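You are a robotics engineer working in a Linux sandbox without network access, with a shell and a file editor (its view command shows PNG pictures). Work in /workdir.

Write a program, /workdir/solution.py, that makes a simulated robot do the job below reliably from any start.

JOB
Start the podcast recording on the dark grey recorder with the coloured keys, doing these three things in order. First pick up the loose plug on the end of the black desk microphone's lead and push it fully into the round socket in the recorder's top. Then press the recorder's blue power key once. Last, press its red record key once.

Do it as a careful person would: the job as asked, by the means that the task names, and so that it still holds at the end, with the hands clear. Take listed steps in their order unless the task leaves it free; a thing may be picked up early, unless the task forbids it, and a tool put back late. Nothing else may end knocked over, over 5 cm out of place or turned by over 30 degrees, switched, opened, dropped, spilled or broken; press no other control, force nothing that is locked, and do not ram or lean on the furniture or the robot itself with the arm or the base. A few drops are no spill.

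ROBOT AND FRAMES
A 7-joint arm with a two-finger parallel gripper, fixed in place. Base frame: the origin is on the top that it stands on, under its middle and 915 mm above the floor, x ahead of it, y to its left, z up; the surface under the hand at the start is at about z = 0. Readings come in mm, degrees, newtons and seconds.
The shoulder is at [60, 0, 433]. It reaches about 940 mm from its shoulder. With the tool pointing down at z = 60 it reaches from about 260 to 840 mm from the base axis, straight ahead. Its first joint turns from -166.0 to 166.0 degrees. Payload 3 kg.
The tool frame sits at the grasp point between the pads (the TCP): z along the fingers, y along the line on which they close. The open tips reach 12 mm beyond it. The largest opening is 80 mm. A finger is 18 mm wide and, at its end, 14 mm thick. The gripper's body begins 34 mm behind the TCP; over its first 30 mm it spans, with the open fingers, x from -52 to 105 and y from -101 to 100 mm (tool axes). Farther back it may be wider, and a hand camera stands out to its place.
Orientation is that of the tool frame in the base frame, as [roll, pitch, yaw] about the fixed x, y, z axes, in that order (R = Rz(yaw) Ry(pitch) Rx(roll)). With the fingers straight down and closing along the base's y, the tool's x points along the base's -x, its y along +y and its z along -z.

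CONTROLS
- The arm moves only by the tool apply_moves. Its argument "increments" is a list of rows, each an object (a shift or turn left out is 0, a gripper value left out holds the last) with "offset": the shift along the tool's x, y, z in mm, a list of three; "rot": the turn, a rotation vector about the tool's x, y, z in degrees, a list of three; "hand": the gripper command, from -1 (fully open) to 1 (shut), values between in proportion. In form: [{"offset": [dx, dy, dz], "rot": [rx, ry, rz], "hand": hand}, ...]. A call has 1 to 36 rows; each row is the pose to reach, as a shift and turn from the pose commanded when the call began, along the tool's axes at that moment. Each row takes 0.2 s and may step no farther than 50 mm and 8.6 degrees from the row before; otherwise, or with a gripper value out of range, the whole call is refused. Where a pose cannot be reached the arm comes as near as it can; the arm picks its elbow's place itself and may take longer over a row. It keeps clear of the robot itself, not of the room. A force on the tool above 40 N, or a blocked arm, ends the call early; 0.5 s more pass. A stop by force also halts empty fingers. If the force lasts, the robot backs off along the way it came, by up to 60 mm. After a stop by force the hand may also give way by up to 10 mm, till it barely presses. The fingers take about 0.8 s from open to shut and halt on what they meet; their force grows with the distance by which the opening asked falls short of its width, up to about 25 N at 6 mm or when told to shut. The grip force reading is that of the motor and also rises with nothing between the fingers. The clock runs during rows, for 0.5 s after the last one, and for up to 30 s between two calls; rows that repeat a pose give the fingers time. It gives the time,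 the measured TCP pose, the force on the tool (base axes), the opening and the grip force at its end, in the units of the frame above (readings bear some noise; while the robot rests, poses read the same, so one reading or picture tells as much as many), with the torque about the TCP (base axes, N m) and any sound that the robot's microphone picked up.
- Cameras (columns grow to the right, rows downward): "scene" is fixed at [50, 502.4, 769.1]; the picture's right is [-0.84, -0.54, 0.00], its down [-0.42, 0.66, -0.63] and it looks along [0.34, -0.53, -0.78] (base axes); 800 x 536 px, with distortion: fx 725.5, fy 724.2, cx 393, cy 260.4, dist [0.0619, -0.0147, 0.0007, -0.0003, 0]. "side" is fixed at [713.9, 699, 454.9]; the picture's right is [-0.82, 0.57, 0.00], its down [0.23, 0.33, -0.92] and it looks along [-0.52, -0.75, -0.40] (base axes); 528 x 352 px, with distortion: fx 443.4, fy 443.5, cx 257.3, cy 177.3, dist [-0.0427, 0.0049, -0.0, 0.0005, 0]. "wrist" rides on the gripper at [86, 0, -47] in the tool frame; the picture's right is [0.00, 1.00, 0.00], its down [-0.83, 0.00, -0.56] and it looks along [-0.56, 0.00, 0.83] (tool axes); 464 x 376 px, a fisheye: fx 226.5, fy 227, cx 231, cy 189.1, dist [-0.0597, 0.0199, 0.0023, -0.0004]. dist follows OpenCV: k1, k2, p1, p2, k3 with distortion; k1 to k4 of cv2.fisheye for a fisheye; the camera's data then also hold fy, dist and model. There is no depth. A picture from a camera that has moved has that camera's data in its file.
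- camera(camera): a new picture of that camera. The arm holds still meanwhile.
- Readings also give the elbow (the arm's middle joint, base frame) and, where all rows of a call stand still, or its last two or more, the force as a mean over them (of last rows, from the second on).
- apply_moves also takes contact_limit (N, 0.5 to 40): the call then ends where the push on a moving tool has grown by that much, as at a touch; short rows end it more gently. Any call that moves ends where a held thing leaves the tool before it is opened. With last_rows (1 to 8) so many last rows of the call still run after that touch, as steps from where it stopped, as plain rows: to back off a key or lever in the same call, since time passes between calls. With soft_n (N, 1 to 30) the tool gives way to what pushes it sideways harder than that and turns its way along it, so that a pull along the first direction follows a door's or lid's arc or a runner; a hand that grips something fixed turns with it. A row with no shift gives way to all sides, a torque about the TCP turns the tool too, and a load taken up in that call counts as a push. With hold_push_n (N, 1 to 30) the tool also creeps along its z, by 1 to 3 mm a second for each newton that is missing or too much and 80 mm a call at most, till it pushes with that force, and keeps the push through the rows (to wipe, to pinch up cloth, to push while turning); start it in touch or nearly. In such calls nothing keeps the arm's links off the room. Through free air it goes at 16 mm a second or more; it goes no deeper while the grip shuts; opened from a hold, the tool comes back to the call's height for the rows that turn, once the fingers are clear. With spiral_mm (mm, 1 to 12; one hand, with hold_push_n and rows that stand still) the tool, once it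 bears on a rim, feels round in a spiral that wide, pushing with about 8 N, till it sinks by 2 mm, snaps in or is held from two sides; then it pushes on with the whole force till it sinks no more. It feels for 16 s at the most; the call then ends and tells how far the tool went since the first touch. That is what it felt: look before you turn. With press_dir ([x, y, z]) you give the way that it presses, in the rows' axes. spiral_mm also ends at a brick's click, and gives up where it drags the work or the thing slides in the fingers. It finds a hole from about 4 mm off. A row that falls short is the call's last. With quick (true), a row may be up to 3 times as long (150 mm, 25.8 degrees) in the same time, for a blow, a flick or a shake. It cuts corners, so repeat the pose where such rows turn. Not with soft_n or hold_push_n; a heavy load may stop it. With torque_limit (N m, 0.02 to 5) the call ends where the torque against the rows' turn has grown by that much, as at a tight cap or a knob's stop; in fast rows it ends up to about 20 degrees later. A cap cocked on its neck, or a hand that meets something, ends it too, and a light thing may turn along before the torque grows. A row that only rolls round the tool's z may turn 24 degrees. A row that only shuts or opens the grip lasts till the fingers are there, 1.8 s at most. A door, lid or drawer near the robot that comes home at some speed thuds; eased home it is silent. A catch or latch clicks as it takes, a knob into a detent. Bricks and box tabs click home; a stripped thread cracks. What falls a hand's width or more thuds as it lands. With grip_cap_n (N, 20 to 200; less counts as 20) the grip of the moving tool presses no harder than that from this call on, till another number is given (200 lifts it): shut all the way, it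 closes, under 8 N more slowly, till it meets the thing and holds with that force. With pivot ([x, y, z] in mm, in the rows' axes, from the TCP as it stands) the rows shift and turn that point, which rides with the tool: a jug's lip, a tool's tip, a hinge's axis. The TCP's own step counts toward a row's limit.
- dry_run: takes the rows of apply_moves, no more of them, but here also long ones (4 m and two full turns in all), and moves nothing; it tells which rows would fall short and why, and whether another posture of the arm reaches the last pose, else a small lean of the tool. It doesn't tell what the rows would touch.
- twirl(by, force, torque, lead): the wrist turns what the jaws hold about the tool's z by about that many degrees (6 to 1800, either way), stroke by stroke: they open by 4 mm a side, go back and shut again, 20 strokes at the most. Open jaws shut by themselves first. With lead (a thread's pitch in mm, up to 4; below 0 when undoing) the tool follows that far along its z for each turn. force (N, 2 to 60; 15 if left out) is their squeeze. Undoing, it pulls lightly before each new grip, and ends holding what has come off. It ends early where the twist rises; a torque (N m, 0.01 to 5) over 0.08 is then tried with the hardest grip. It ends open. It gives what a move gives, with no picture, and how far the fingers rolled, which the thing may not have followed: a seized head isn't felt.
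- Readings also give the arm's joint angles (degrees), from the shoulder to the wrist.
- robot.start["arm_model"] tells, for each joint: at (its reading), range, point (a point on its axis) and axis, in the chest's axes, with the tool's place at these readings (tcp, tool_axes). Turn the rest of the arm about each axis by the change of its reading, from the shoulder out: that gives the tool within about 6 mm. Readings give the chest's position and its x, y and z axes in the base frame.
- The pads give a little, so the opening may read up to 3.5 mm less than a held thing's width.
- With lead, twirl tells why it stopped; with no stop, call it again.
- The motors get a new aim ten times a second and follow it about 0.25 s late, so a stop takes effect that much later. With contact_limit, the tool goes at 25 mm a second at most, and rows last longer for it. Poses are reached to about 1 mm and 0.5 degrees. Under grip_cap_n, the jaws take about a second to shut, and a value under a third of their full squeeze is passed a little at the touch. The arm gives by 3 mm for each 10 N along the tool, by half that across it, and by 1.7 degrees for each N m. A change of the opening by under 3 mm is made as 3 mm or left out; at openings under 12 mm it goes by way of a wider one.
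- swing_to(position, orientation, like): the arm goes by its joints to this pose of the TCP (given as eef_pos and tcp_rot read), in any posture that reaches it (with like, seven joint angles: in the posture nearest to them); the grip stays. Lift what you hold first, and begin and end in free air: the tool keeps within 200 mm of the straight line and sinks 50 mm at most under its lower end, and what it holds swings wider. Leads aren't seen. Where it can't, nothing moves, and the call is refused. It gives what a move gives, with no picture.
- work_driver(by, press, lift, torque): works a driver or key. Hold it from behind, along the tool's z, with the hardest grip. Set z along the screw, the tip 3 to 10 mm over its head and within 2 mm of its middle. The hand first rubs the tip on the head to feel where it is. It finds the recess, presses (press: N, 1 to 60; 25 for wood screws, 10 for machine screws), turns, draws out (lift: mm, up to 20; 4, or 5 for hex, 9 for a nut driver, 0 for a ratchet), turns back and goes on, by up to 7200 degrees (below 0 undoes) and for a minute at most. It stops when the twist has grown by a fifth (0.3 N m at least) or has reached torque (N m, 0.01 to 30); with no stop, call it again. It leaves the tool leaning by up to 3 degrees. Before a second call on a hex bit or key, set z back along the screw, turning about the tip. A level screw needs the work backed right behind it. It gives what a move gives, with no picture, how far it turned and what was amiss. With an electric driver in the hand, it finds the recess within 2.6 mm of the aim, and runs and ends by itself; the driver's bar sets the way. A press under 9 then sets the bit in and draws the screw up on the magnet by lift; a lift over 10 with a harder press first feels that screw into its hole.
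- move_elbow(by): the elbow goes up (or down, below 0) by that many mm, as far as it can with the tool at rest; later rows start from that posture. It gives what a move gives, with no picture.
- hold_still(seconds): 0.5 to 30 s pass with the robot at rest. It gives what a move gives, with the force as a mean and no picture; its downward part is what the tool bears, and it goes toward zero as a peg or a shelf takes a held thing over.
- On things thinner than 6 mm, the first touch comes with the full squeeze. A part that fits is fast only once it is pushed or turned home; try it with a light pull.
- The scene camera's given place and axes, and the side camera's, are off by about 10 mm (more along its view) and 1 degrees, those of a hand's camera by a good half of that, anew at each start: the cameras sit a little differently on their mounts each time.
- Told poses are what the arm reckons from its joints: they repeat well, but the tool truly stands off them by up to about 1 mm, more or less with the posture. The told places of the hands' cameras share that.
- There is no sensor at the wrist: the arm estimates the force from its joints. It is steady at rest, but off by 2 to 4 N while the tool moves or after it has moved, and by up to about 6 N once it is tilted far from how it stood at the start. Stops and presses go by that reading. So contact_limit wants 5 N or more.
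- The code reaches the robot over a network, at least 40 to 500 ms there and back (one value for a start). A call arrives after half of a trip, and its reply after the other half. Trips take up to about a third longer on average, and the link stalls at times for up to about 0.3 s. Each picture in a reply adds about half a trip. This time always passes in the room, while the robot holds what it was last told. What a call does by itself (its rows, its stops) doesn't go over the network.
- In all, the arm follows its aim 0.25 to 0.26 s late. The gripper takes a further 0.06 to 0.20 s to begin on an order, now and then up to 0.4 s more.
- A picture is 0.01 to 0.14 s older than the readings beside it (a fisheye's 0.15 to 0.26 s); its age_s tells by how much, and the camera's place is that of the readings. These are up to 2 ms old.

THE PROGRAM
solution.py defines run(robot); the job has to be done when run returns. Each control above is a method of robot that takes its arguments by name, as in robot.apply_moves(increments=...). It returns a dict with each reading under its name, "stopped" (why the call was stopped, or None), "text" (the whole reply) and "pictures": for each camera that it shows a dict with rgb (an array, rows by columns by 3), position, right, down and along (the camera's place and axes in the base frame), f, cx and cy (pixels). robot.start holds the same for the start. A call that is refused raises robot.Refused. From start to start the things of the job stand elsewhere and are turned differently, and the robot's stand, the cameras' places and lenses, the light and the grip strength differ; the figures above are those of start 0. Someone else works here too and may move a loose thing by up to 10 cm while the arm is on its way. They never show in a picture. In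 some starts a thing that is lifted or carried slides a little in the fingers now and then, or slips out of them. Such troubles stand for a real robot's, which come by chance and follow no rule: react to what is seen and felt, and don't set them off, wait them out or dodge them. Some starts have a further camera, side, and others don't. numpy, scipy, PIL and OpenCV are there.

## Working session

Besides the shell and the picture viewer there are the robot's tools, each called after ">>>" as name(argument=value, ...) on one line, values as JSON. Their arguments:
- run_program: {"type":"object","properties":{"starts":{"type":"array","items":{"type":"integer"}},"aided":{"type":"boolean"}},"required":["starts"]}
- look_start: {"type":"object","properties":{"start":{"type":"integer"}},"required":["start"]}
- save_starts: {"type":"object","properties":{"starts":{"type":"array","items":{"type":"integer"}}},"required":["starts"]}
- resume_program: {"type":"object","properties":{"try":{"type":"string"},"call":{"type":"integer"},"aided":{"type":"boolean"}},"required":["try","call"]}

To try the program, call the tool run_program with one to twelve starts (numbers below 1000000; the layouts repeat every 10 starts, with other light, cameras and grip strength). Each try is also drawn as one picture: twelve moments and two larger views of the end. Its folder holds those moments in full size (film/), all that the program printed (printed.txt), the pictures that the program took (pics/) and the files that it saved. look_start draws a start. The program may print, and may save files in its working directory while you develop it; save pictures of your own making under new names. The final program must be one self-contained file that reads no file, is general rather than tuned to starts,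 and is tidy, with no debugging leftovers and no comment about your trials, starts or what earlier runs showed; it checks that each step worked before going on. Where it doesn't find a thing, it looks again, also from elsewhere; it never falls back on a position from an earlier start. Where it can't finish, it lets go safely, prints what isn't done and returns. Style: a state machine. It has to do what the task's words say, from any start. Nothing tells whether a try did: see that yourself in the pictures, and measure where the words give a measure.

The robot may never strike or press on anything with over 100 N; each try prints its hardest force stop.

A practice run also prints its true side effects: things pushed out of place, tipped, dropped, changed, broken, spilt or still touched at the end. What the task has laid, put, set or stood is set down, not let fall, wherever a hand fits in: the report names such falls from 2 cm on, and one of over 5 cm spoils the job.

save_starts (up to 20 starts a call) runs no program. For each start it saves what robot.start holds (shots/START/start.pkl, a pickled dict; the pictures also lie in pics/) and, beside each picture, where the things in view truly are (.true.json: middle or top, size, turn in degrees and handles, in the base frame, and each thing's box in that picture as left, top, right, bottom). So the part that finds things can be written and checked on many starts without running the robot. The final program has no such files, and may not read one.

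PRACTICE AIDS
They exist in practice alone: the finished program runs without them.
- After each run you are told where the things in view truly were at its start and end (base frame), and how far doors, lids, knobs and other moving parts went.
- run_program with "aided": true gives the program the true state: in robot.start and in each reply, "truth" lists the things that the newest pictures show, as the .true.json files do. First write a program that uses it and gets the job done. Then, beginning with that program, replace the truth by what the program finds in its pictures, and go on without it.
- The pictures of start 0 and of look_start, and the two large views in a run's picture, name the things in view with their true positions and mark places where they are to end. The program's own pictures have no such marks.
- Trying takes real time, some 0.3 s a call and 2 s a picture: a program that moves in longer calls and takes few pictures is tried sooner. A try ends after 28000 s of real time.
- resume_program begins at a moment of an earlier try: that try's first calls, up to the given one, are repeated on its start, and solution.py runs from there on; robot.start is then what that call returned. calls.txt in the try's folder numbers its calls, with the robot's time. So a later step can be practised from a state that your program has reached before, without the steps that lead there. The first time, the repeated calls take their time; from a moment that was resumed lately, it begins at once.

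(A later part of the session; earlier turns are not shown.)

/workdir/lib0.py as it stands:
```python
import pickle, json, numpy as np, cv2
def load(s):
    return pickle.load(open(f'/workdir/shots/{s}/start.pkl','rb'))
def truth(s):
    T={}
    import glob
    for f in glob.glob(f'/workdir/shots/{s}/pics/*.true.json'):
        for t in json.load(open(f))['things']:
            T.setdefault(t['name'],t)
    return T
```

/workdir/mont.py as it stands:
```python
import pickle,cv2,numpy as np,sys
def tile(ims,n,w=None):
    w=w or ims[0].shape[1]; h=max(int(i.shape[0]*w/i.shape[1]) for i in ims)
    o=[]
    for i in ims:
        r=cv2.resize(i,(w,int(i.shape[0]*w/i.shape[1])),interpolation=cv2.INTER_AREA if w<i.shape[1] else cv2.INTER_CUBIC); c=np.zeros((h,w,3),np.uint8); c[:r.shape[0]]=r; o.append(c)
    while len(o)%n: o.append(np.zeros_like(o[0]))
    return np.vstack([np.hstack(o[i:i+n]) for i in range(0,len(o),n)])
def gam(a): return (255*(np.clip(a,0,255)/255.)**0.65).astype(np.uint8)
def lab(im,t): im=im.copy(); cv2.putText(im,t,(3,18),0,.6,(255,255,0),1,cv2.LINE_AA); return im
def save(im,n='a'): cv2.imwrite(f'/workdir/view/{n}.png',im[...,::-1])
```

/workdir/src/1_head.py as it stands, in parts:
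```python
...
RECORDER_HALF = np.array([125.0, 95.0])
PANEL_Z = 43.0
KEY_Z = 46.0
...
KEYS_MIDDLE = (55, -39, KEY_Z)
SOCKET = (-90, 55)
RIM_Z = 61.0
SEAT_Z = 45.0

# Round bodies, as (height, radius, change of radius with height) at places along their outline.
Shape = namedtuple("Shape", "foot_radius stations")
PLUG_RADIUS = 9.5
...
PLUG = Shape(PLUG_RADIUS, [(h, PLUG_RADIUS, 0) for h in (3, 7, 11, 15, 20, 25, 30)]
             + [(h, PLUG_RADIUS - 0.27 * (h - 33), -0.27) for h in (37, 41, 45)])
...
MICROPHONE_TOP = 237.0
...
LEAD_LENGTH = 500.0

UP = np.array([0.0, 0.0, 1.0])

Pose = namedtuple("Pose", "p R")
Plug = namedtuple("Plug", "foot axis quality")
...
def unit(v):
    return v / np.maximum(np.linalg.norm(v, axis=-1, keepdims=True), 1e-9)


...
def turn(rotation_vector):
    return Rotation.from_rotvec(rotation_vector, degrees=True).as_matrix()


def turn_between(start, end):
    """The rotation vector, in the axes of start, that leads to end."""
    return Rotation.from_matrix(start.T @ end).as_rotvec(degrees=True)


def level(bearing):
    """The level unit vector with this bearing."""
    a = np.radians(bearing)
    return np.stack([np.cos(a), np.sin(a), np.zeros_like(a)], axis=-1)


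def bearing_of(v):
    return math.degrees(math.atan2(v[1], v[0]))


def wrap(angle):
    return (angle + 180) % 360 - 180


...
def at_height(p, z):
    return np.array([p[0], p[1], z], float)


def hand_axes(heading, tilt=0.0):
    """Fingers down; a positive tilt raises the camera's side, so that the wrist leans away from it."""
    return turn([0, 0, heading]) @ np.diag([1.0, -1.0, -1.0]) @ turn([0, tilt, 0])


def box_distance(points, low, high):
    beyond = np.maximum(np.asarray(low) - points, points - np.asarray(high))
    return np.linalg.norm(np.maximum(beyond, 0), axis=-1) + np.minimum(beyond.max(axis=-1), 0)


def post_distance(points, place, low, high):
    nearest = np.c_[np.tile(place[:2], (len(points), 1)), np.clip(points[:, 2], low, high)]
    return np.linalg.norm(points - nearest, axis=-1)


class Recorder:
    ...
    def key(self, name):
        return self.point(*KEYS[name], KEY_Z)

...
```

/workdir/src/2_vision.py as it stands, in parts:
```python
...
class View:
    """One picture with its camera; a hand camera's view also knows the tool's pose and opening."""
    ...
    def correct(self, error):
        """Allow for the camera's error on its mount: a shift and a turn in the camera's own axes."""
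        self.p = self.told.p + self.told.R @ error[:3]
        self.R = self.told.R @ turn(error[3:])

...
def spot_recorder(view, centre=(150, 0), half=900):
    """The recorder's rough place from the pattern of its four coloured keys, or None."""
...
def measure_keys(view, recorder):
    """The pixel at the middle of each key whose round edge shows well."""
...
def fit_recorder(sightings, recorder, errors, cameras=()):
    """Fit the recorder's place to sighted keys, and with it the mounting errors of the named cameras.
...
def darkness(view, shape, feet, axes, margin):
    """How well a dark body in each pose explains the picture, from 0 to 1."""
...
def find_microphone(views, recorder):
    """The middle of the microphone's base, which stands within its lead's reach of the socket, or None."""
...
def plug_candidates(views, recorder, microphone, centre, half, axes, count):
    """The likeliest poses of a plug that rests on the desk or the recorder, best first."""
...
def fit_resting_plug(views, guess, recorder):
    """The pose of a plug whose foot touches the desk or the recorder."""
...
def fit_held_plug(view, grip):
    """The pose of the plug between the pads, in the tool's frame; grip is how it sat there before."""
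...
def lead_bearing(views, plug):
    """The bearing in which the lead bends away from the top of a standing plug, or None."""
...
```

View /workdir/view/a.png

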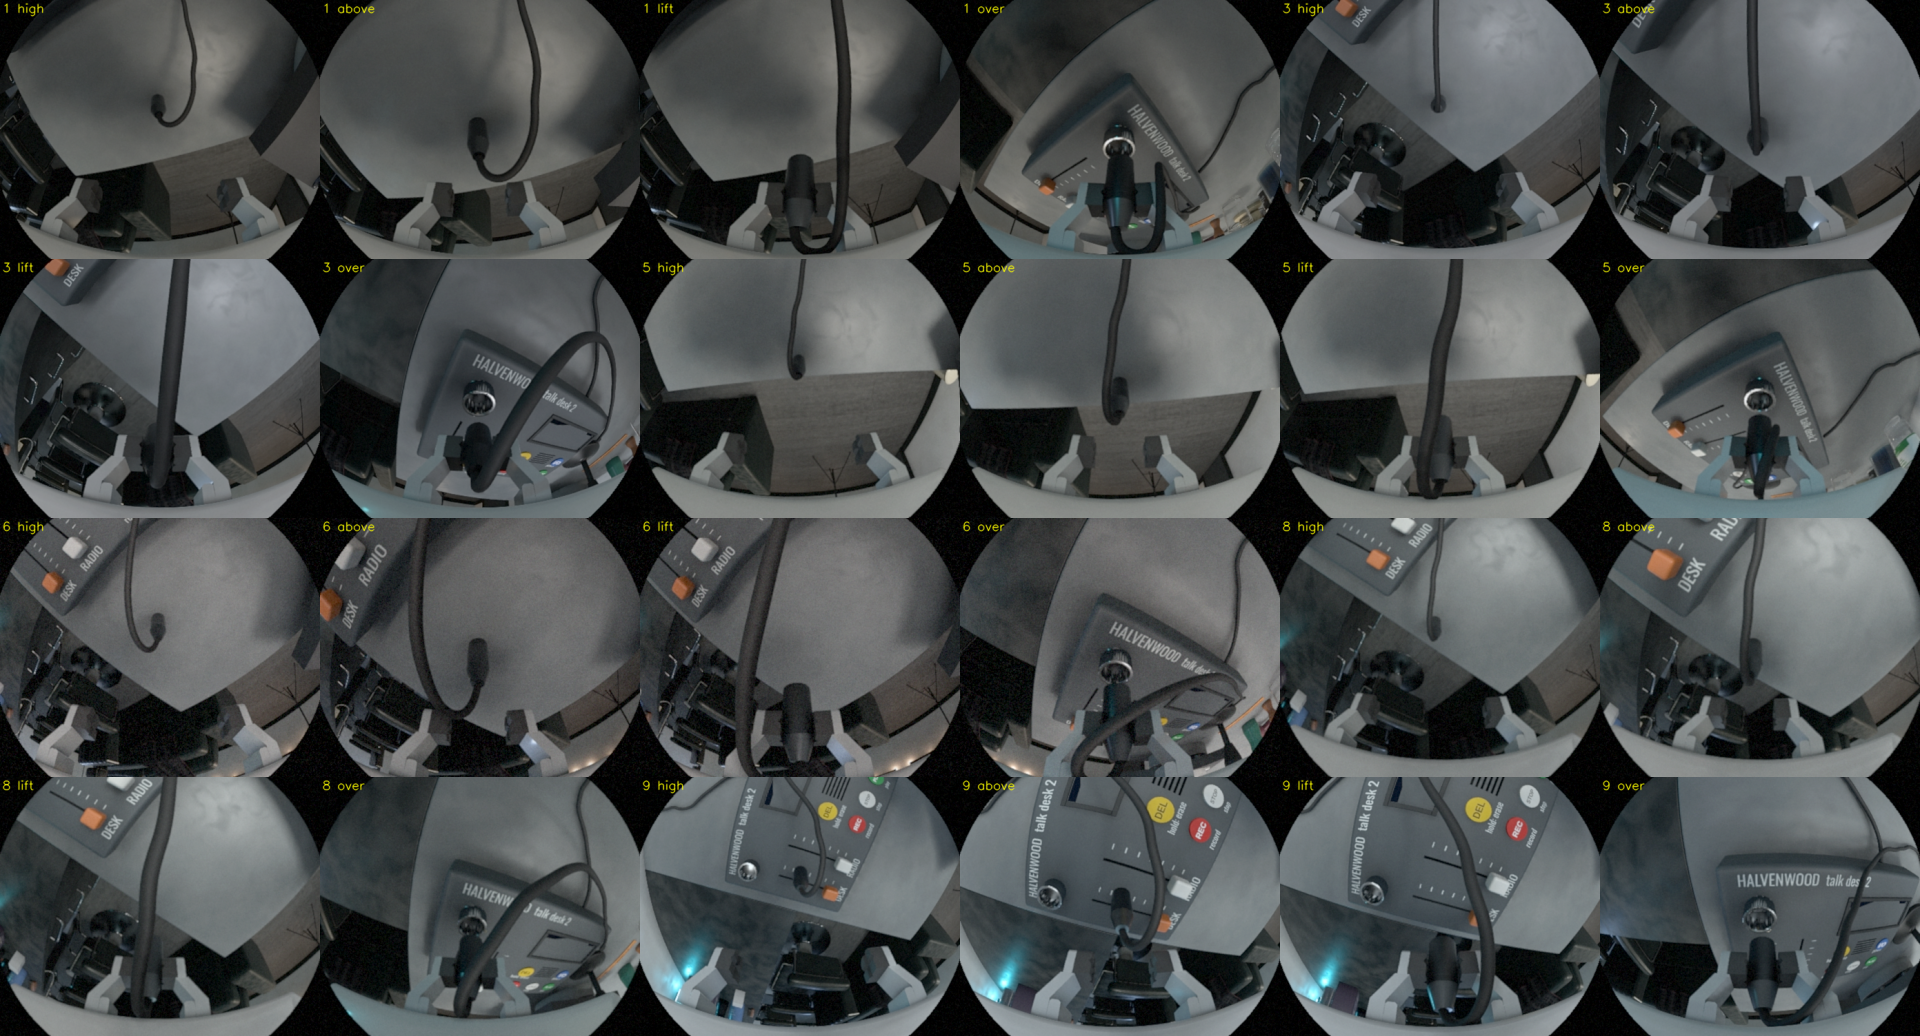

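```bash
cd /workdir && cat t4.py; python3 -c "
from lib0 import *
for s in range(20):
    d=load(s); print(s,d['chest position'],d['eef_pos'],d['tcp_rot'],list(d['pictures']))
"; python3 -c "
import pickle
for s in (1,3,5,6,8,9):
  C=pickle.load(open(f'runs/004_start{s}/calls.pkl','rb'))
  for c in C:
    if c.get('heard') or c['stopped']: print(s,repr(c.get('heard')),c['stopped'],[k for k in c if k not in C[0]])
print([c['text'] for c in C if c.get('heard')][0])
"
```

```text
import pickle,sys; sys.path.insert(0,'dev')
from vis import *
from lib0 import *
from mont import *
C=pickle.load(open('runs/004_start5/calls.pkl','rb'))
for c in C[-4:]: print([l for l in c['text'].split('\n')[9:] if 'chest' not in l], c['stopped'])
def outline(v,foot,prof,im,sc,o):
    a=np.linspace(0,2*np.pi,40)
    for h,r in prof:
        uv=v.project(foot+np.c_[r*np.cos(a),r*np.sin(a),h+0*a])
        cv2.polylines(im,[((uv-o+.5)*sc-.5).round().astype(np.int32)],True,(0,255,255),1)
ims=[]
for s,cam in ((9,'scene'),(14,'scene'),(6,'side')):
    d=load(s);T={**truth(s%10),**truth(s)};v=View(d['pictures'][cam])
    pts=[np.array(T[k]['handles'][0]) for k in T if k.endswith(' key')]
    obs=[(p,key_centre(v,p,8)) for p in pts]
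    if s==9: seeds=None
    # brute-force shift using colour of record key
    p=np.array(T['record key']['handles'][0]); g=np.mgrid[-40:41,-40:41].reshape(2,-1).T; G=(p+np.c_[g,0*g[:,0]]).reshape(81,81,3)
    im=v.sample(G); red=cv2.blur(im[...,0]-im[...,1:].max(-1),(19,19)); sh=G.reshape(-1,3)[red.argmax()]-p
    obs=[(p,key_centre(v,p+sh,4)) for p in pts]; obs=[(p,v.project(o[0])) for p,o in obs if o and o[2]>.5]
    def res(e):
        v.adjust(e); return np.r_[np.concatenate([v.project(p)-uv for p,uv in obs])/.3,e[:3]/10,e[3:]]
    e=least_squares(res,np.zeros(6)).x; v.adjust(e); print(s,cam,len(obs),e.round(1))
    foot=np.array(T['foam windscreen']['centre'])*[1,1,0]; uv=v.project(foot+[0,0,115]); o=(uv-[70,120]).round(); 
    crop=cv2.getRectSubPix(v.pic['rgb'],(141,241),tuple(o+[70,120])); im=cv2.resize(gam(crop),None,fx=3,fy=3,interpolation=cv2.INTER_CUBIC)
    outline(v,foot,[(0,55),(10,55),(40,8),(80,12),(120,18),(160,24),(190,28),(215,28),(235,12)],im,3,o); ims.append(im)
    if cam=='scene':
        X,Y=np.meshgrid(np.arange(-300,300,1.42),np.arange(512,-512,-1.42)); im=gam(v.sample(np.stack([X,Y,X*0+100],-1)))
        for k in range(-300,300,100): cv2.line(im,(int((k+300)/1.42),0),(int((k+300)/1.42),800),(255,255,0)); cv2.line(im,(0,int((512-k)/1.42)),(800,int((512-k)/1.42)),(255,255,0))
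        ims.append(im)
save(tile(ims,5,380))
0 [0.0, -0.0, 433.1] [409.2, -85.1, 250.5] [179.9, 0.0, -180.0] ['scene', 'wrist', 'side']
1 [0.1, 0.1, 432.9] [480.9, -65.5, 302.6] [-180.0, 0.0, 180.0] ['scene', 'wrist', 'side']
2 [-0.1, -0.1, 432.9] [308.8, -131.9, 380.6] [-180.0, 0.0, 180.0] ['scene', 'wrist', 'side']
3 [-0.0, 0.1, 433.2] [174.9, 343.6, 367.5] [-180.0, 0.0, -180.0] ['scene', 'wrist', 'side']
4 [-0.1, -0.1, 433.0] [296.2, -158.6, 375.5] [179.9, -0.1, 179.9] ['scene', 'wrist', 'side']
5 [0.0, 0.3, 433.0] [172.9, 458.0, 310.0] [180.0, 0.0, 180.0] ['scene', 'wrist', 'side']
6 [0.0, 0.1, 432.8] [491.0, 156.1, 367.9] [180.0, 0.0, 180.0] ['scene', 'wrist', 'side']
7 [0.1, 0.2, 433.0] [472.0, -112.5, 271.7] [180.0, 0.1, -179.9] ['scene', 'wrist', 'side']
8 [0.1, -0.1, 433.0] [357.2, 292.7, 340.4] [180.0, 0.0, 180.0] ['scene', 'wrist', 'side']
9 [0.0, 0.1, 432.9] [465.8, 132.8, 357.2] [-179.9, 0.1, -179.9] ['scene', 'wrist', 'side']
10 [0.0, 0.0, 433.0] [437.3, 294.7, 346.5] [-180.0, 0.0, -179.9] ['scene', 'wrist', 'side']
11 [-0.0, 0.0, 433.0] [371.8, 280.5, 355.9] [-180.0, 0.0, 180.0] ['scene', 'wrist', 'side']
12 [-0.1, 0.1, 433.1] [325.9, -81.5, 321.5] [180.0, 0.0, 180.0] ['scene', 'wrist', 'side']
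13 [0.2, 0.0, 432.9] [-31.7, 486.2, 352.7] [-179.9, 0.1, -179.9] ['scene', 'wrist', 'side']
14 [-0.1, 0.1, 433.0] [320.0, 364.2, 323.0] [-179.9, 0.0, -179.9] ['scene', 'wrist', 'side']
15 [0.2, -0.2, 433.1] [256.4, 343.5, 297.9] [-180.0, 0.0, -180.0] ['scene', 'wrist', 'side']
16 [0.1, -0.0, 433.1] [486.4, 54.8, 275.9] [-180.0, 0.1, -179.9] ['scene', 'wrist', 'side']
17 [0.0, -0.2, 433.1] [457.2, 213.8, 344.7] [179.9, 0.1, 180.0] ['scene', 'wrist', 'side']
18 [-0.1, -0.0, 433.0] [5.7, 545.9, 322.6] [-179.9, 0.0, -179.8] ['scene', 'wrist', 'side']
19 [0.0, 0.0, 432.9] [292.7, -164.9, 355.1] [180.0, 0.0, -180.0] ['scene', 'wrist', 'side']
1 'snap' stopped in row 5: it sank and bears again, or is held from two sides; the commanded pose is now the measured one ['mean force', "joints allow a turn about the tool's z of", 'the tool went since the first touch', 'heard', 'stopped in row 5']
3 None stopped in row 5: it sank and bears again, or is held from two sides; the commanded pose is now the measured one ['mean force', "joints allow a turn about the tool's z of", 'the tool went since the first touch', 'stopped in row 5']
6 'snap' stopped in row 5: it sank and bears again, or is held from two sides; the commanded pose is now the measured one ['mean force', "joints allow a turn about the tool's z of", 'the tool went since the first touch', 'heard', 'stopped in row 5']
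8 'snap' stopped in row 5: it sank and bears again, or is held from two sides; the commanded pose is now the measured one ['mean force', "joints allow a turn about the tool's z of", 'the tool went since the first touch', 'heard', 'stopped in row 5']
9 'snap' stopped in row 5: it sank and bears again, or is held from two sides; the commanded pose is now the measured one ['mean force', "joints allow a turn about the tool's z of", 'the tool went since the first touch', 'heard', 'stopped in row 5']
9 'pop' None ["joints allow a turn about the tool's z of", 'heard']
time_s: 24.8
eef_pos: [541.4, 53.9, 77.0]
tcp_rot: [179.6, 0.8, -47.0]
force: [-0.3, 0.2, 2.1]
mean force: [-0.14, -1.09, 9.49]
ft_torque: [-0.11, 0.16, 0.19]
gripper_width: 18.2
finger_force: 25.6
joint angles: [-8.2, 35.4, 10.2, 133.8, -25.1, 13.3, -108.3]
elbow: [308.9, -21.0, 643.8]
joints allow a turn about the tool's z of: [290.0, -130.0]
the tool went since the first touch: [0.8, -0.2, -7.5]
chest position: [0.0, 0.1, 432.9]
chest axes: [[1.0, 0.0, 0.0], [0.0, 1.0, 0.0], [0.0, 0.0, 1.0]]
heard: snap
stopped in row 5: it sank and bears again, or is held from two sides; the commanded pose is now the measured one
```

```bash
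cd /workdir && cat > src/3_arm.py <<'EOF'


# --------------------------------------------------------------------------------------------- arm

class Blocked(Exception):
    """A move that should have been free met something, or there is no free way."""


def heading_and_lean(pose):
    """The pose's heading, counted within the range of the wrist's last joint, and the rest of its turn."""
    gap = bearing_of(pose.p - SHOULDER) + WRIST_GAP
    heading = gap + (bearing_of(pose.R[:, 1]) + 90 - gap) % 360
    return heading, turn_between(hand_axes(heading), pose.R)


def join(poses, step=35.0):
    """The rows that lead in straight lines from the first pose through the others."""
    path = []
    for start, end in zip(poses, poses[1:]):
        (h0, lean0), (h1, lean1) = heading_and_lean(start), heading_and_lean(end)
        swing = math.hypot(h1 - h0, np.linalg.norm(lean1 - lean0))
        count = math.ceil(max(np.linalg.norm(end.p - start.p) / step, swing / 7) - 0.02)
        for share in np.linspace(0, 1, count + 1)[1:]:
            path.append(Pose(start.p + share * (end.p - start.p),
                             hand_axes(h0 + share * (h1 - h0)) @ turn(lean0 + share * (lean1 - lean0))))
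    return path or [poses[-1]]


def shifted(pose, shift):
    return Pose(pose.p + shift, pose.R)


class Arm:
    """The robot's moves and its latest readings."""

    def __init__(self, robot):
        self.robot = robot
        self.hand = -1.0
        self.sounds = []
        self.read(robot.start)

    def read(self, reply):
        axes = Rotation.from_euler("xyz", reply["tcp_rot"], degrees=True).as_matrix()
        self.pose = Pose(np.array(reply["eef_pos"], float), axes)
        self.joints = np.array(reply["joint angles"], float)
        self.opening = reply["gripper_width"]
        if reply.get("heard"):
            self.sounds.append(str(reply["heard"]))

    def heard(self, sound, since):
        return any(sound in entry for entry in self.sounds[since:])

    def call(self, path, **options):
        """Go through the poses in one call; returns why it stopped early, or None."""
        rows = [{"offset": ((pose.p - self.pose.p) @ self.pose.R).tolist(),
                 "rot": turn_between(self.pose.R, pose.R).tolist(), "hand": self.hand} for pose in path]
        try:
            reply = self.robot.apply_moves(increments=rows, **options)
        except self.robot.Refused as refusal:
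            raise Blocked(refusal)
        self.read(reply)
        return reply["stopped"]

    def follow(self, path, **options):
        """Go along a path that should be free, and come to rest at its end."""
        for part in np.array_split(np.arange(len(path)), math.ceil(len(path) / 20)):
            rows = [path[i] for i in part]
            stop = self.call(rows + rows[-1:] * (2 if part[-1] == len(path) - 1 else 0), **options)
            if stop or np.linalg.norm(self.pose.p - rows[-1].p) > 12:
                raise Blocked(stop or "a pose is out of reach")

    def move(self, *poses, step=35.0, **options):
        self.follow(join([self.pose, *poses], step), **options)

    def place(self, goal, step=12.0):
        """Move to a pose and take out what the arm gives under load."""
        self.move(goal, step=step)
        if np.linalg.norm(goal.p - self.pose.p) > 0.6:
            self.move(goal, step=step)

    def set_opening(self, opening):
        """Have the fingers go to this opening during the next move."""
        self.hand = 1 - 2 * opening / FULL_OPENING

    def grip(self, opening):
        self.set_opening(opening)
        self.call([self.pose] * 3)

    def holds_plug(self):
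        return self.hand == 1 and abs(self.opening - 2 * PLUG_RADIUS + 1) < 3.5


class Linkage:
    """The arm's kinematics, and its bulk as a set of spheres."""

    # Spheres in the tool's frame, as x, y, z and radius. The fingers aren't among them.
    HAND = np.array([(x, y, -44, 10) for x in (-20, 20) for y in (-91, -45, 0, 45, 91)]
                    + [(-42, 0, -44, 10), (60, 0, -44, 10), (95, -15, -44, 10), (95, 15, -44, 10), (72, 0, -68, 33),
                       (0, -66, -72, 35), (0, 66, -72, 35), (0, 0, -125, 52), (0, 0, -200, 55)], float)

    def __init__(self, start):
        model = start["arm_model"]
        chest, axes = np.array(start["chest position"]), np.array(start["chest axes"])
        self.zero = np.array(model["at"])
        self.limits = np.array(model["range"]).T + [[2], [-2]]
        self.points = chest + np.array(model["point"]) @ axes
        self.axes = unit(np.array(model["axis"]) @ axes)
        self.tool = Pose(chest + np.array(model["tcp"]) @ axes, (np.array(model["tool_axes"]) @ axes).T)

    def forward(self, joints):
        """The tool's pose, and a point on each joint's axis with its direction."""
        rotation, shift = np.eye(3), np.zeros(3)
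        points, axes = [], []
        for point, axis, own in zip(self.points, self.axes, turn(self.axes * (joints - self.zero)[:, None])):
            points.append(rotation @ point + shift)
            axes.append(rotation @ axis)
            shift = shift + rotation @ (point - own @ point)
            rotation = rotation @ own
        return Pose(rotation @ self.tool.p + shift, rotation @ self.tool.R), np.array(points), np.array(axes)

    def track(self, joints, goal):
        """The joint angles that reach a nearby pose with least motion, and by how much they miss it."""
        for _ in range(8):
            tool, points, axes = self.forward(joints)
            miss = np.r_[(goal.p - tool.p) / 1000, np.radians(tool.R @ turn_between(tool.R, goal.R))]
            if np.linalg.norm(miss) < 1e-3:
                break
            jacobian = np.r_[np.cross(axes, tool.p - points).T / 1000, axes.T]
            change = jacobian.T @ np.linalg.solve(jacobian @ jacobian.T + 4e-4 * np.eye(6), miss)
            joints = np.clip(joints + np.degrees(change), *self.limits)
        return joints, 1000 * np.linalg.norm(miss)

    def spheres(self, joints):
        """The centres and radii of the spheres that make up the hand and the forearm."""
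        tool, points, axes = self.forward(joints)
        elbow, wrist, bulge = points[3], points[4], axes[5]
        forearm = [wrist + share * (elbow - wrist) + aside * bulge
                   for share, aside in ((0, 0), (0, 75), (0.2, 70), (0.4, 45), (0.6, 15), (0.8, 0))]
        return np.r_[tool.p + self.HAND[:, :3] @ tool.R.T, forearm], np.r_[self.HAND[:, 3], [57] * len(forearm)]


class Planner:
    """Chooses poses and ways that the arm can reach and that keep it clear of the things on the desk."""

    MARGINS = np.array([4, 15, 15, 4, 8, 0, 35])

    def __init__(self, arm, start):
        self.arm = arm
        self.linkage = Linkage(start)
        self.recorder = None
        self.microphone = None

    def clearances(self, joints):
        """The arm's distances from the desk, stand, column, recorder, its knobs, the back row and the microphone."""
        centres, radii = self.linkage.spheres(joints)
        far = np.full(len(centres), 1000.0)
        gaps = [centres[:, 2], box_distance(centres, *STAND), post_distance(centres, SHOULDER, 0, SHOULDER[2]) - 80]
        if self.recorder is None:
            gaps += [far] * 3
        else:
            local = self.recorder.local(centres)
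            knobs = [post_distance(local, place, 0, RIM_Z - 13) - 13 for place in (SOCKET, *FADERS)]
            gaps += [box_distance(local, [*-RECORDER_HALF, 0], [*RECORDER_HALF, KEY_Z]), np.min(knobs, axis=0),
                     BACK_ROW - local[:, 1]]
        gaps.append(far if self.microphone is None
                    else post_distance(centres, self.microphone, 0, MICROPHONE_TOP - 25) - 29)
        return (np.array(gaps) - radii).min(axis=1)

    def risk(self, path):
        """By how much, in all, the arm would come too near to things or miss its poses along a path."""
        joints = self.arm.joints
        margins = np.minimum(self.MARGINS, self.clearances(joints) - 3)
        shortfall, worst_miss = np.zeros(len(margins)), 0.0
        for pose in path:
            joints, miss = self.linkage.track(joints, pose)
            shortfall = np.maximum(shortfall, margins - self.clearances(joints))
            worst_miss = max(worst_miss, miss - 2)
        last = np.maximum(self.MARGINS - self.clearances(joints), 0)
        return np.maximum(shortfall, last).sum() + 3 * worst_miss

    def way_to(self, goal, then=()):
        """The least risky way to a pose from which the hand goes on through further poses, with its risk."""
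        start, ways = self.arm.pose, []
        for height in TRAVEL_HEIGHTS:
            over = [Pose(at_height(pose.p, max(pose.p[2], height)), pose.R) for pose in (start, goal)]
            path = join([start, *over, goal])
            ways.append((self.risk(path + join([goal, *then] if then else [goal, goal])), path))
            if ways[-1][0] < 1:
                break
        return min(ways, key=lambda way: way[0])

    def choose(self, options):
        """The best of several options, each a drawback and a list of poses, with the way to its first pose."""
        best = (math.inf, None, None)
        for drawback, poses in sorted(options, key=lambda option: option[0]):
            if drawback >= best[0]:
                break
            risk, path = self.way_to(poses[0], poses[1:])
            if risk < MOST_RISK and drawback + risk < best[0]:
                best = (drawback + risk, poses, path)
        if best[1] is None:
            raise Blocked("no free way")
        return best[1:]

    def go(self, options):
        """Go to the first pose of the best option, and return that option's poses."""
        poses, path = self.choose(options)
        self.arm.follow(path)
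        return poses


class Eyes:
    """The cameras, with what is known of their errors."""

    def __init__(self, robot, arm):
        self.robot, self.arm = robot, arm
        pictures = robot.start["pictures"]
        self.fixed = [name for name in pictures if name != "wrist"]
        camera = View("wrist", pictures["wrist"]).told
        self.mount = Pose((camera.p - arm.pose.p) @ arm.pose.R, arm.pose.R.T @ camera.R)
        self.errors = {}

    def view(self, camera, picture):
        view = View(camera, picture, self.mount if camera == "wrist" else None, self.arm.opening)
        view.correct(self.errors.get(camera, np.zeros(6)))
        return view

    def look(self, camera="wrist"):
        return self.view(camera, self.robot.camera(camera=camera)["pictures"][camera])

    def look_all(self):
        return [self.look(camera) for camera in (*self.fixed, "wrist")]
EOF
python3 - <<'EOF'
import re
p='/workdir/src/1_head.py'; s=open(p).read()
s=s.replace("SEAT_Z = 45.0\n","SEAT_Z = 45.0\nFADERS = ((-90, -62), (-45, -62))\nBACK_ROW = 200.0\n")
s=s.replace("UP = np.array","""# The robot. The wrist can't turn through the heading that is WRIST_GAP left of straight out from the shoulder.
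SHOULDER = np.array([60.0, 0.0, 433.0])
STAND = ((-220, -132, 0), (145, 215, 100))
WRIST_GAP = 45.0
FULL_OPENING = 80.0
TRAVEL_HEIGHTS = (150, 210, 280)
MOST_RISK = 30.0

UP = np.array""")
open(p,'w').write(s)
EOF
cat > src/4_job.py <<'EOF'


# --------------------------------------------------------------------------------------------- job

class Job:
    """A state machine: each state does one step, checks it, and returns the state that comes next."""

    MOST_VISITS = 8
    GRIP_HEIGHT = 30.5
    STAND_OFF = (10, 38, 110)

    def __init__(self, robot):
        self.arm = Arm(robot)
        self.eyes = Eyes(robot, self.arm)
        self.planner = Planner(self.arm, robot.start)
        self.views = [self.eyes.view(camera, picture) for camera, picture in robot.start["pictures"].items()]
        self.visits = Counter()
        self.to_do = ["plug in the microphone", "press the power key", "press the record key"]
        self.candidates = []
        self.plug = None
        self.grip = None

    @property
    def recorder(self):
        return self.planner.recorder

    @property
    def microphone(self):
        return self.planner.microphone

    def run(self):
        state = self.find_recorder
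        while state is not None:
            self.visits[state] += 1
            if self.visits[state] > self.MOST_VISITS:
                state = self.give_up
            try:
                state = state()
            except Blocked as reason:
                print("blocked", reason)
                state = self.give_up

    # Helpers

    def look_at(self, point, heading, distance, tilt=0.0):
        """Take a wrist picture with a point in its middle, from about this heading."""
        options = []
        for aside, farther in itertools.product((0, 20, -20, 45, -45, 90, -90), (0, 60)):
            axes = hand_axes(heading + aside, tilt)
            eye = point - (distance + farther) * axes @ self.eyes.mount.R[:, 2]
            options.append((abs(aside) / 5 + farther / 10, [Pose(eye - axes @ self.eyes.mount.p, axes)]))
        self.planner.go(options)
        return self.eyes.look()

    def sight_keys(self, view):
        """The recorder's rough place in a view and the pixels of its keys, or None."""
        guess = spot_recorder(view) if self.recorder is None else spot_recorder(view, self.recorder.origin, 350)
        guess = guess or self.recorder
        pixels = measure_keys(view, guess) if guess else {}
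        return (guess, pixels) if len(pixels) >= 3 else None

    def track_recorder(self, view):
        """Measure the recorder's place anew; returns how far the socket has moved, or None if it isn't seen."""
        sighting = self.sight_keys(view)
        if sighting is None:
            return None
        recorder, _, misfit = fit_recorder([(view, sighting[1])], sighting[0], self.eyes.errors)
        if misfit > 2:
            return None
        moved = np.linalg.norm(recorder.point(*SOCKET, 0) - self.recorder.point(*SOCKET, 0))
        if moved > 2.5:
            self.planner.recorder = recorder
        return moved

    # States

    def find_recorder(self):
        for view in self.views:
            self.planner.recorder = self.recorder or spot_recorder(view)
        if self.recorder is None:
            self.views = self.eyes.look_all()
            return self.find_recorder
        front = self.recorder.point(0, -110, max(self.arm.pose.p[2], 275))
        self.arm.move(Pose(front, self.arm.pose.R))
        return self.survey

    def survey(self):
        views, sightings = [], []
        for point, heading, distance, tilt in (((60, -110, 0), -90, 370, 20), (KEYS_MIDDLE, -140, 250, 5),
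                                               (KEYS_MIDDLE, 40, 250, 5), (KEYS_MIDDLE, -40, 210, 15)):
            view = self.look_at(self.recorder.point(*point), self.recorder.yaw + heading, distance, tilt)
            views.append(view)
            sighting = self.sight_keys(view)
            if sighting:
                self.planner.recorder = sighting[0]
                sightings.append((view, sighting[1]))
            if len(views) == 1:
                self.planner.microphone = find_microphone(self.views + views, self.recorder)
        if len(sightings) < 3:
            return self.survey
        recorder, errors, misfit = fit_recorder(sightings, self.recorder, self.eyes.errors, ["wrist"])
        if misfit > 1.5:
            return self.survey
        self.planner.recorder, self.eyes.errors = recorder, errors
        for view in self.views:
            sighting = self.sight_keys(view) if view.camera != "wrist" else None
            if sighting and np.linalg.norm(sighting[0].key("stop") - recorder.key("stop")) < 35:
                _, self.eyes.errors, _ = fit_recorder(sightings + [(view, sighting[1])], recorder, self.eyes.errors,
                                                      [view.camera])
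        self.views += views
        for view in self.views:
            view.correct(self.eyes.errors.get(view.camera, np.zeros(6)))
        self.planner.microphone = find_microphone(self.views, recorder)
        if self.microphone is None:
            return self.survey
        return self.find_plug

    def find_plug(self):
        if not self.views:
            self.views = [self.look_at(self.recorder.point(0, -130, 0), self.recorder.yaw - 60, 370, 20)]
            self.views += [self.eyes.look(camera) for camera in self.eyes.fixed]
        self.candidates = plug_candidates(self.views, self.recorder, self.microphone, self.microphone,
                                          LEAD_LENGTH, [UP], 3)
        self.views = []
        return self.inspect_plug

    def inspect_plug(self):
        if not self.candidates:
            return self.find_plug
        guess = self.candidates.pop(0)
        self.arm.set_opening(FULL_OPENING)
        middle = guess.foot + 25 * guess.axis
        toward = bearing_of(self.microphone - middle)
        views = [self.look_at(middle, toward + aside, 190) for aside in (-50, 40)]
        guesses = plug_candidates(views, self.recorder, self.microphone, middle, 130, [UP], 2)
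        plugs = [fit_resting_plug(views, guess, self.recorder) for guess in guesses]
        self.plug = max(plugs, key=lambda plug: plug.quality, default=None)
        if self.plug is None or self.plug.quality < 0.45:
            return self.inspect_plug
        self.plug_views = views
        return self.grasp

    def grasp(self):
        plug = self.plug
        hook = lead_bearing(self.plug_views, plug)
        self.hook = hook
        if hook is None:
            hook = bearing_of(self.microphone - plug.foot)
        options = []
        for aside in (-20, -35, -5, 10, 25, -50, 40, -70, 60, -90, 90):
            across = unit(np.cross(level(hook + aside), plug.axis))
            axes = np.c_[np.cross(across, -plug.axis), across, -plug.axis]
            around = Pose(plug.foot + self.GRIP_HEIGHT * plug.axis, axes)
            options.append((abs(aside + 20) / 5, [shifted(around, 85 * plug.axis), around]))
        self.arm.set_opening(34)
        _, around = self.planner.go(options)
        view = self.eyes.look()
        latest = fit_resting_plug([view], plug, self.recorder)
        self.latest = latest
        self.arm.place(around)
        self.arm.grip(0)
        if not self.arm.holds_plug():
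            return self.let_go
        self.grip = Plug((plug.foot - around.p) @ around.R, plug.axis @ around.R, 0)
        return self.carry

    def carry(self):
        start, microphone = self.arm.pose, self.microphone
        goal = Pose(self.recorder.point(*self.STAND_OFF), hand_axes(self.recorder.yaw + 8))
        radius = np.linalg.norm((start.p - microphone)[:2])
        first, last = bearing_of(start.p - microphone), bearing_of(goal.p - microphone)
        sweep = wrap(last - first)
        h0, h1 = heading_and_lean(start)[0], heading_and_lean(goal)[0]
        poses = [Pose(start.p + 50 * UP - np.clip(radius - 245, 0, 25) * level(first), start.R)]
        for share in np.linspace(0, 1, 7):
            left = sweep * (1 - share) + 10 * share
            height = np.interp(-left, (-10, 20, 45, 100), (170, 235, 245, 185))
            poses.append(Pose(at_height(microphone + 245 * level(last - left), height),
                              hand_axes(h0 + share * (h1 - h0))))
        self.carry_risk = self.planner.risk(join([start, *poses, goal]))
        self.arm.move(poses[0], step=12)
        self.eyes.look()
        self.arm.move(*poses[1:], goal, step=25)
        return self.aim if self.arm.holds_plug() else self.let_go

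    def aim(self):
        self.arm.move(Pose(self.recorder.point(*self.STAND_OFF), hand_axes(self.recorder.yaw + 8)))
        view = self.eyes.look()
        self.moved = self.track_recorder(view)
        self.grip = fit_held_plug(view, self.grip)
        return self.insert

    def insert(self):
        pitch = math.degrees(math.atan2(self.grip.axis[0], -self.grip.axis[2]))
        axes = hand_axes(self.recorder.yaw + 8, pitch)
        above = Pose(self.recorder.point(*SOCKET, RIM_Z + 3) - axes @ self.grip.foot, axes)
        self.arm.move(shifted(above, 14 * UP), step=20)
        self.eyes.look()
        self.arm.place(above)
        since = len(self.arm.sounds)
        self.arm.call([self.arm.pose] * 5, hold_push_n=24, spiral_mm=5, press_dir=(-UP @ axes).tolist())
        if self.arm.heard("snap", since):
            return self.release
        self.arm.move(shifted(above, 20 * UP), step=10)
        return self.aim if self.arm.holds_plug() else self.let_go

    def release(self):
        self.arm.grip(FULL_OPENING)
        start = self.arm.pose
        back = -unit(start.R[:, 0] * [1, 1, 0])
        self.arm.move(shifted(start, 14 * UP + 6 * back), shifted(start, 40 * UP + 40 * back),
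                      shifted(start, 100 * UP + 40 * back), step=12)
        return self.check_plug

    def check_plug(self):
        view = self.look_at(self.recorder.point(*SOCKET, 70), self.recorder.yaw - 70, 190)
        self.seated = darkness(view, PLUG, self.recorder.point(*SOCKET, SEAT_Z), UP, 2)
        self.to_do.pop(0)
        return self.press_power

    def press(self, name):
        options = []
        for heading, tilt in itertools.product((-60, -40, -20, -85, -120, -140, 0, 40), (0, 12, 22, 32)):
            axes = hand_axes(self.recorder.yaw + heading, tilt)
            touch = Pose(self.recorder.key(name) - axes @ [-9 if tilt else 0, 0, 12], axes)
            options.append((abs(heading + 55) / 10 + tilt / 4, [shifted(touch, 100 * UP), touch]))
        self.arm.set_opening(0)
        _, touch = self.planner.go(options)
        view = self.eyes.look()
        self.moved = self.track_recorder(view)
        self.arm.place(shifted(touch, 6 * UP), step=20)
        since = len(self.arm.sounds)
        rows = [shifted(touch, height * UP) for height in (2, -1, -4, -7, 3, 13)]
        self.arm.call(rows, contact_limit=12, last_rows=2)
        self.arm.move(shifted(touch, 100 * UP))
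        self.eyes.look()
        return self.arm.heard("click", since)

    def press_power(self):
        if not self.press("power"):
            return self.give_up
        self.to_do.pop(0)
        return self.press_record

    def press_record(self):
        if not self.press("record"):
            return self.give_up
        self.to_do.pop(0)
        return self.finish

    def let_go(self):
        self.arm.grip(50)
        self.arm.move(shifted(self.arm.pose, 60 * UP))
        return self.find_plug

    def finish(self):
        self.look_at(self.recorder.point(0, 0, PANEL_Z), self.recorder.yaw - 70, 260, 10)
        self.eyes.look("scene")
        print("Done.")

    def give_up(self):
        print("Not done: " + ", ".join(self.to_do) + ".")


def run(robot):
    Job(robot).run()
EOF
cat > dev/harness.py <<'EOF'


# ---- dev harness
import pickle, time, functools, traceback
_LOG = []
class _Proxy:
    def __init__(s, r):
        s._r = r; s.Refused = r.Refused
        s.start = {k: v for k, v in r.start.items() if k != 'truth'}
        _LOG.append(dict(kind='start', reply=r.start))
    def __getattr__(s, n):
        f = getattr(s._r, n)
        def g(**kw):
            rep = f(**kw)
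            _LOG.append(dict(kind=n, args=kw, reply=rep, state=_STATE[0], opening=_JOB[0].arm.opening))
            return {k: v for k, v in rep.items() if k != 'truth'}
        return g
_STATE = [None]; _JOB = [None]
def _plain(v):
    if isinstance(v, Recorder): return ('rec', *v.origin[:2], v.yaw)
    if isinstance(v, tuple): return tuple(_plain(x) for x in v)
    if isinstance(v, list): return [_plain(x) for x in v]
    if isinstance(v, dict): return {k: _plain(x) for k, x in v.items() if isinstance(k, str)}
    if isinstance(v, (int, float, str, np.ndarray, np.generic, type(None))): return v
    return None
def _wrap(name):
    f = getattr(Job, name)
    @functools.wraps(f)
    def g(self):
        _STATE[0] = name; t = time.process_time(); res = 'exc'
        try:
            nxt = f(self); res = getattr(nxt, '__name__', None); return nxt
        except Exception as e:
            res = 'exc ' + repr(e); raise
        finally:
            d = _plain(dict(self.__dict__)); d.update(rec=_plain(self.recorder), mic=self.microphone, errors=dict(self.eyes.errors))
            _LOG.append(dict(kind='state', name=name, next=res, job=d, cpu=time.process_time() - t))
    setattr(Job, name, g)
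import inspect as _inspect
for _n, _f in list(vars(Job).items()):
    if callable(_f) and _n not in ('run', '__init__') and _f.__code__.co_argcount == 1 and _n not in _HELPERS: _wrap(_n)
def run(robot):
    try:
        _JOB[0] = Job(_Proxy(robot)); _JOB[0].run()
    except Exception: traceback.print_exc()
    finally: pickle.dump(_LOG, open('log.pkl', 'wb'))
EOF
cat > build.sh <<'EOF'
#!/bin/bash
cd /workdir
cat src/1_head.py > solution.py; printf '\n\n' >> solution.py; cat src/2_vision.py src/3_arm.py src/4_job.py >> solution.py
if [ "$1" = dev ]; then cat dev/helpers.py dev/harness.py >> solution.py; fi
python3 -c "import ast;ast.parse(open('solution.py').read())"
EOF
echo "_HELPERS=()" > dev/helpers.py; chmod +x build.sh; ./build.sh dev; grep -n "class Recorder" -A3 solution.py | head
```

```text
111:class Recorder:
112-    """The recorder's place on the desk."""
113-
114-    def __init__(self, x, y, yaw):
```

>>> run_program(starts=[20], aided=true)

```text
start 20: the program ran to its end; ended at 128 s after 64 calls; force stops 0; side effects: none; picture: runs/005_start20/film.png
truly, at the start (base frame, mm): microphone plug middle [283.0, 266.0, 25.0], turned 177.0 degrees; podcast recorder middle [467.0, 142.0, 30.0], turned -135.0 degrees; recorder power key middle [387.0, 87.0, 44.0], slid to -0.0 (shut 0.0, open 2.0); record key middle [414.0, 173.0, 44.0], slid to -0.0 (shut 0.0, open 2.0); radio fader middle [455.0, 217.0, 51.0], slid to 0.0 (shut 0.0, open 70.0); desk fader middle [486.0, 249.0, 51.0], slid to 0.0 (shut 0.0, open 70.0); stop key middle [385.0, 145.0, 44.0], slid to -0.0 (shut 0.0, open 2.0); play key middle [357.0, 117.0, 44.0], slid to -0.0 (shut 0.0, open 2.0); foam windscreen middle [279.0, -3.0, 212.0], turned -135.0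 degrees; desk microphone cord middle [313.0, 100.0, 23.0]
truly, at the end (base frame, mm): microphone plug middle [570.0, 167.0, 70.0], turned -149.0 degrees; podcast recorder middle [467.0, 142.0, 30.0], turned -135.0 degrees; recorder power key middle [387.0, 87.0, 44.0], slid to -0.0 (shut 0.0, open 2.0); record key middle [414.0, 173.0, 44.0], slid to -0.0 (shut 0.0, open 2.0); erase key middle [443.0, 144.0, 44.0], slid to -0.0 (shut 0.0, open 2.0); radio fader middle [455.0, 217.0, 51.0], slid to 0.0 (shut 0.0, open 70.0); stop key middle [385.0, 145.0, 44.0], slid to -0.0 (shut 0.0, open 2.0); desk microphone cord middle [453.0, 66.0, 56.0]; play key middle [357.0, 117.0, 44.0], slid to -0.0 (shut 0.0, open 2.0); desk fader middle [486.0, 249.0, 51.0], slid to 0.0 (shut 0.0, open 70.0); foam windscreen middle [279.0, -2.0, 212.0], turned -133.0 degrees; desk microphone middle [279.0, -2.0, 108.0], turned -133.0 degrees; podcast recorder cord middle [643.0, -31.0, 20.0]; lid middle [566.0, -170.0, 210.0], turned -135.0 degrees; water bottle middle [566.0, -170.0, 107.0], turned -135.0 degrees; podcast recorder plug middle [734.0, -98.0, 130.0], turned -135.0 degrees
truly, parts that move: recorder power key slides from 0 (shut) to 2 (open) mm: -0 at the start, -0 to -0 on the way, -0 at the end; record key slides from 0 (shut) to 2 (open) mm: -0 at the start, -0 to -0 on the way, -0 at the end; radio fader slides from 0 (shut) to 70 (open) mm: 0 at the start, 0 to 0 on the way, 0 at the end; desk fader slides from 0 (shut) to 70 (open) mm: 0 at the start, 0 to 0 on the way, 0 at the end; stop key slides from 0 (shut) to 2 (open) mm: -0 at the start, -0 to -0 on the way, -0 at the end; play key slides from 0 (shut) to 2 (open) mm: -0 at the start, -0 to -0 on the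 way, -0 at the end; erase key slides from 0 (shut) to 2 (open) mm: -0 at the start, -0 to -0 on the way, -0 at the end; tool cabinet top drawer slides from 0 (shut) to 430 (open) mm: 0 at the start, 0 to 0 on the way, 0 at the end
Done.
```

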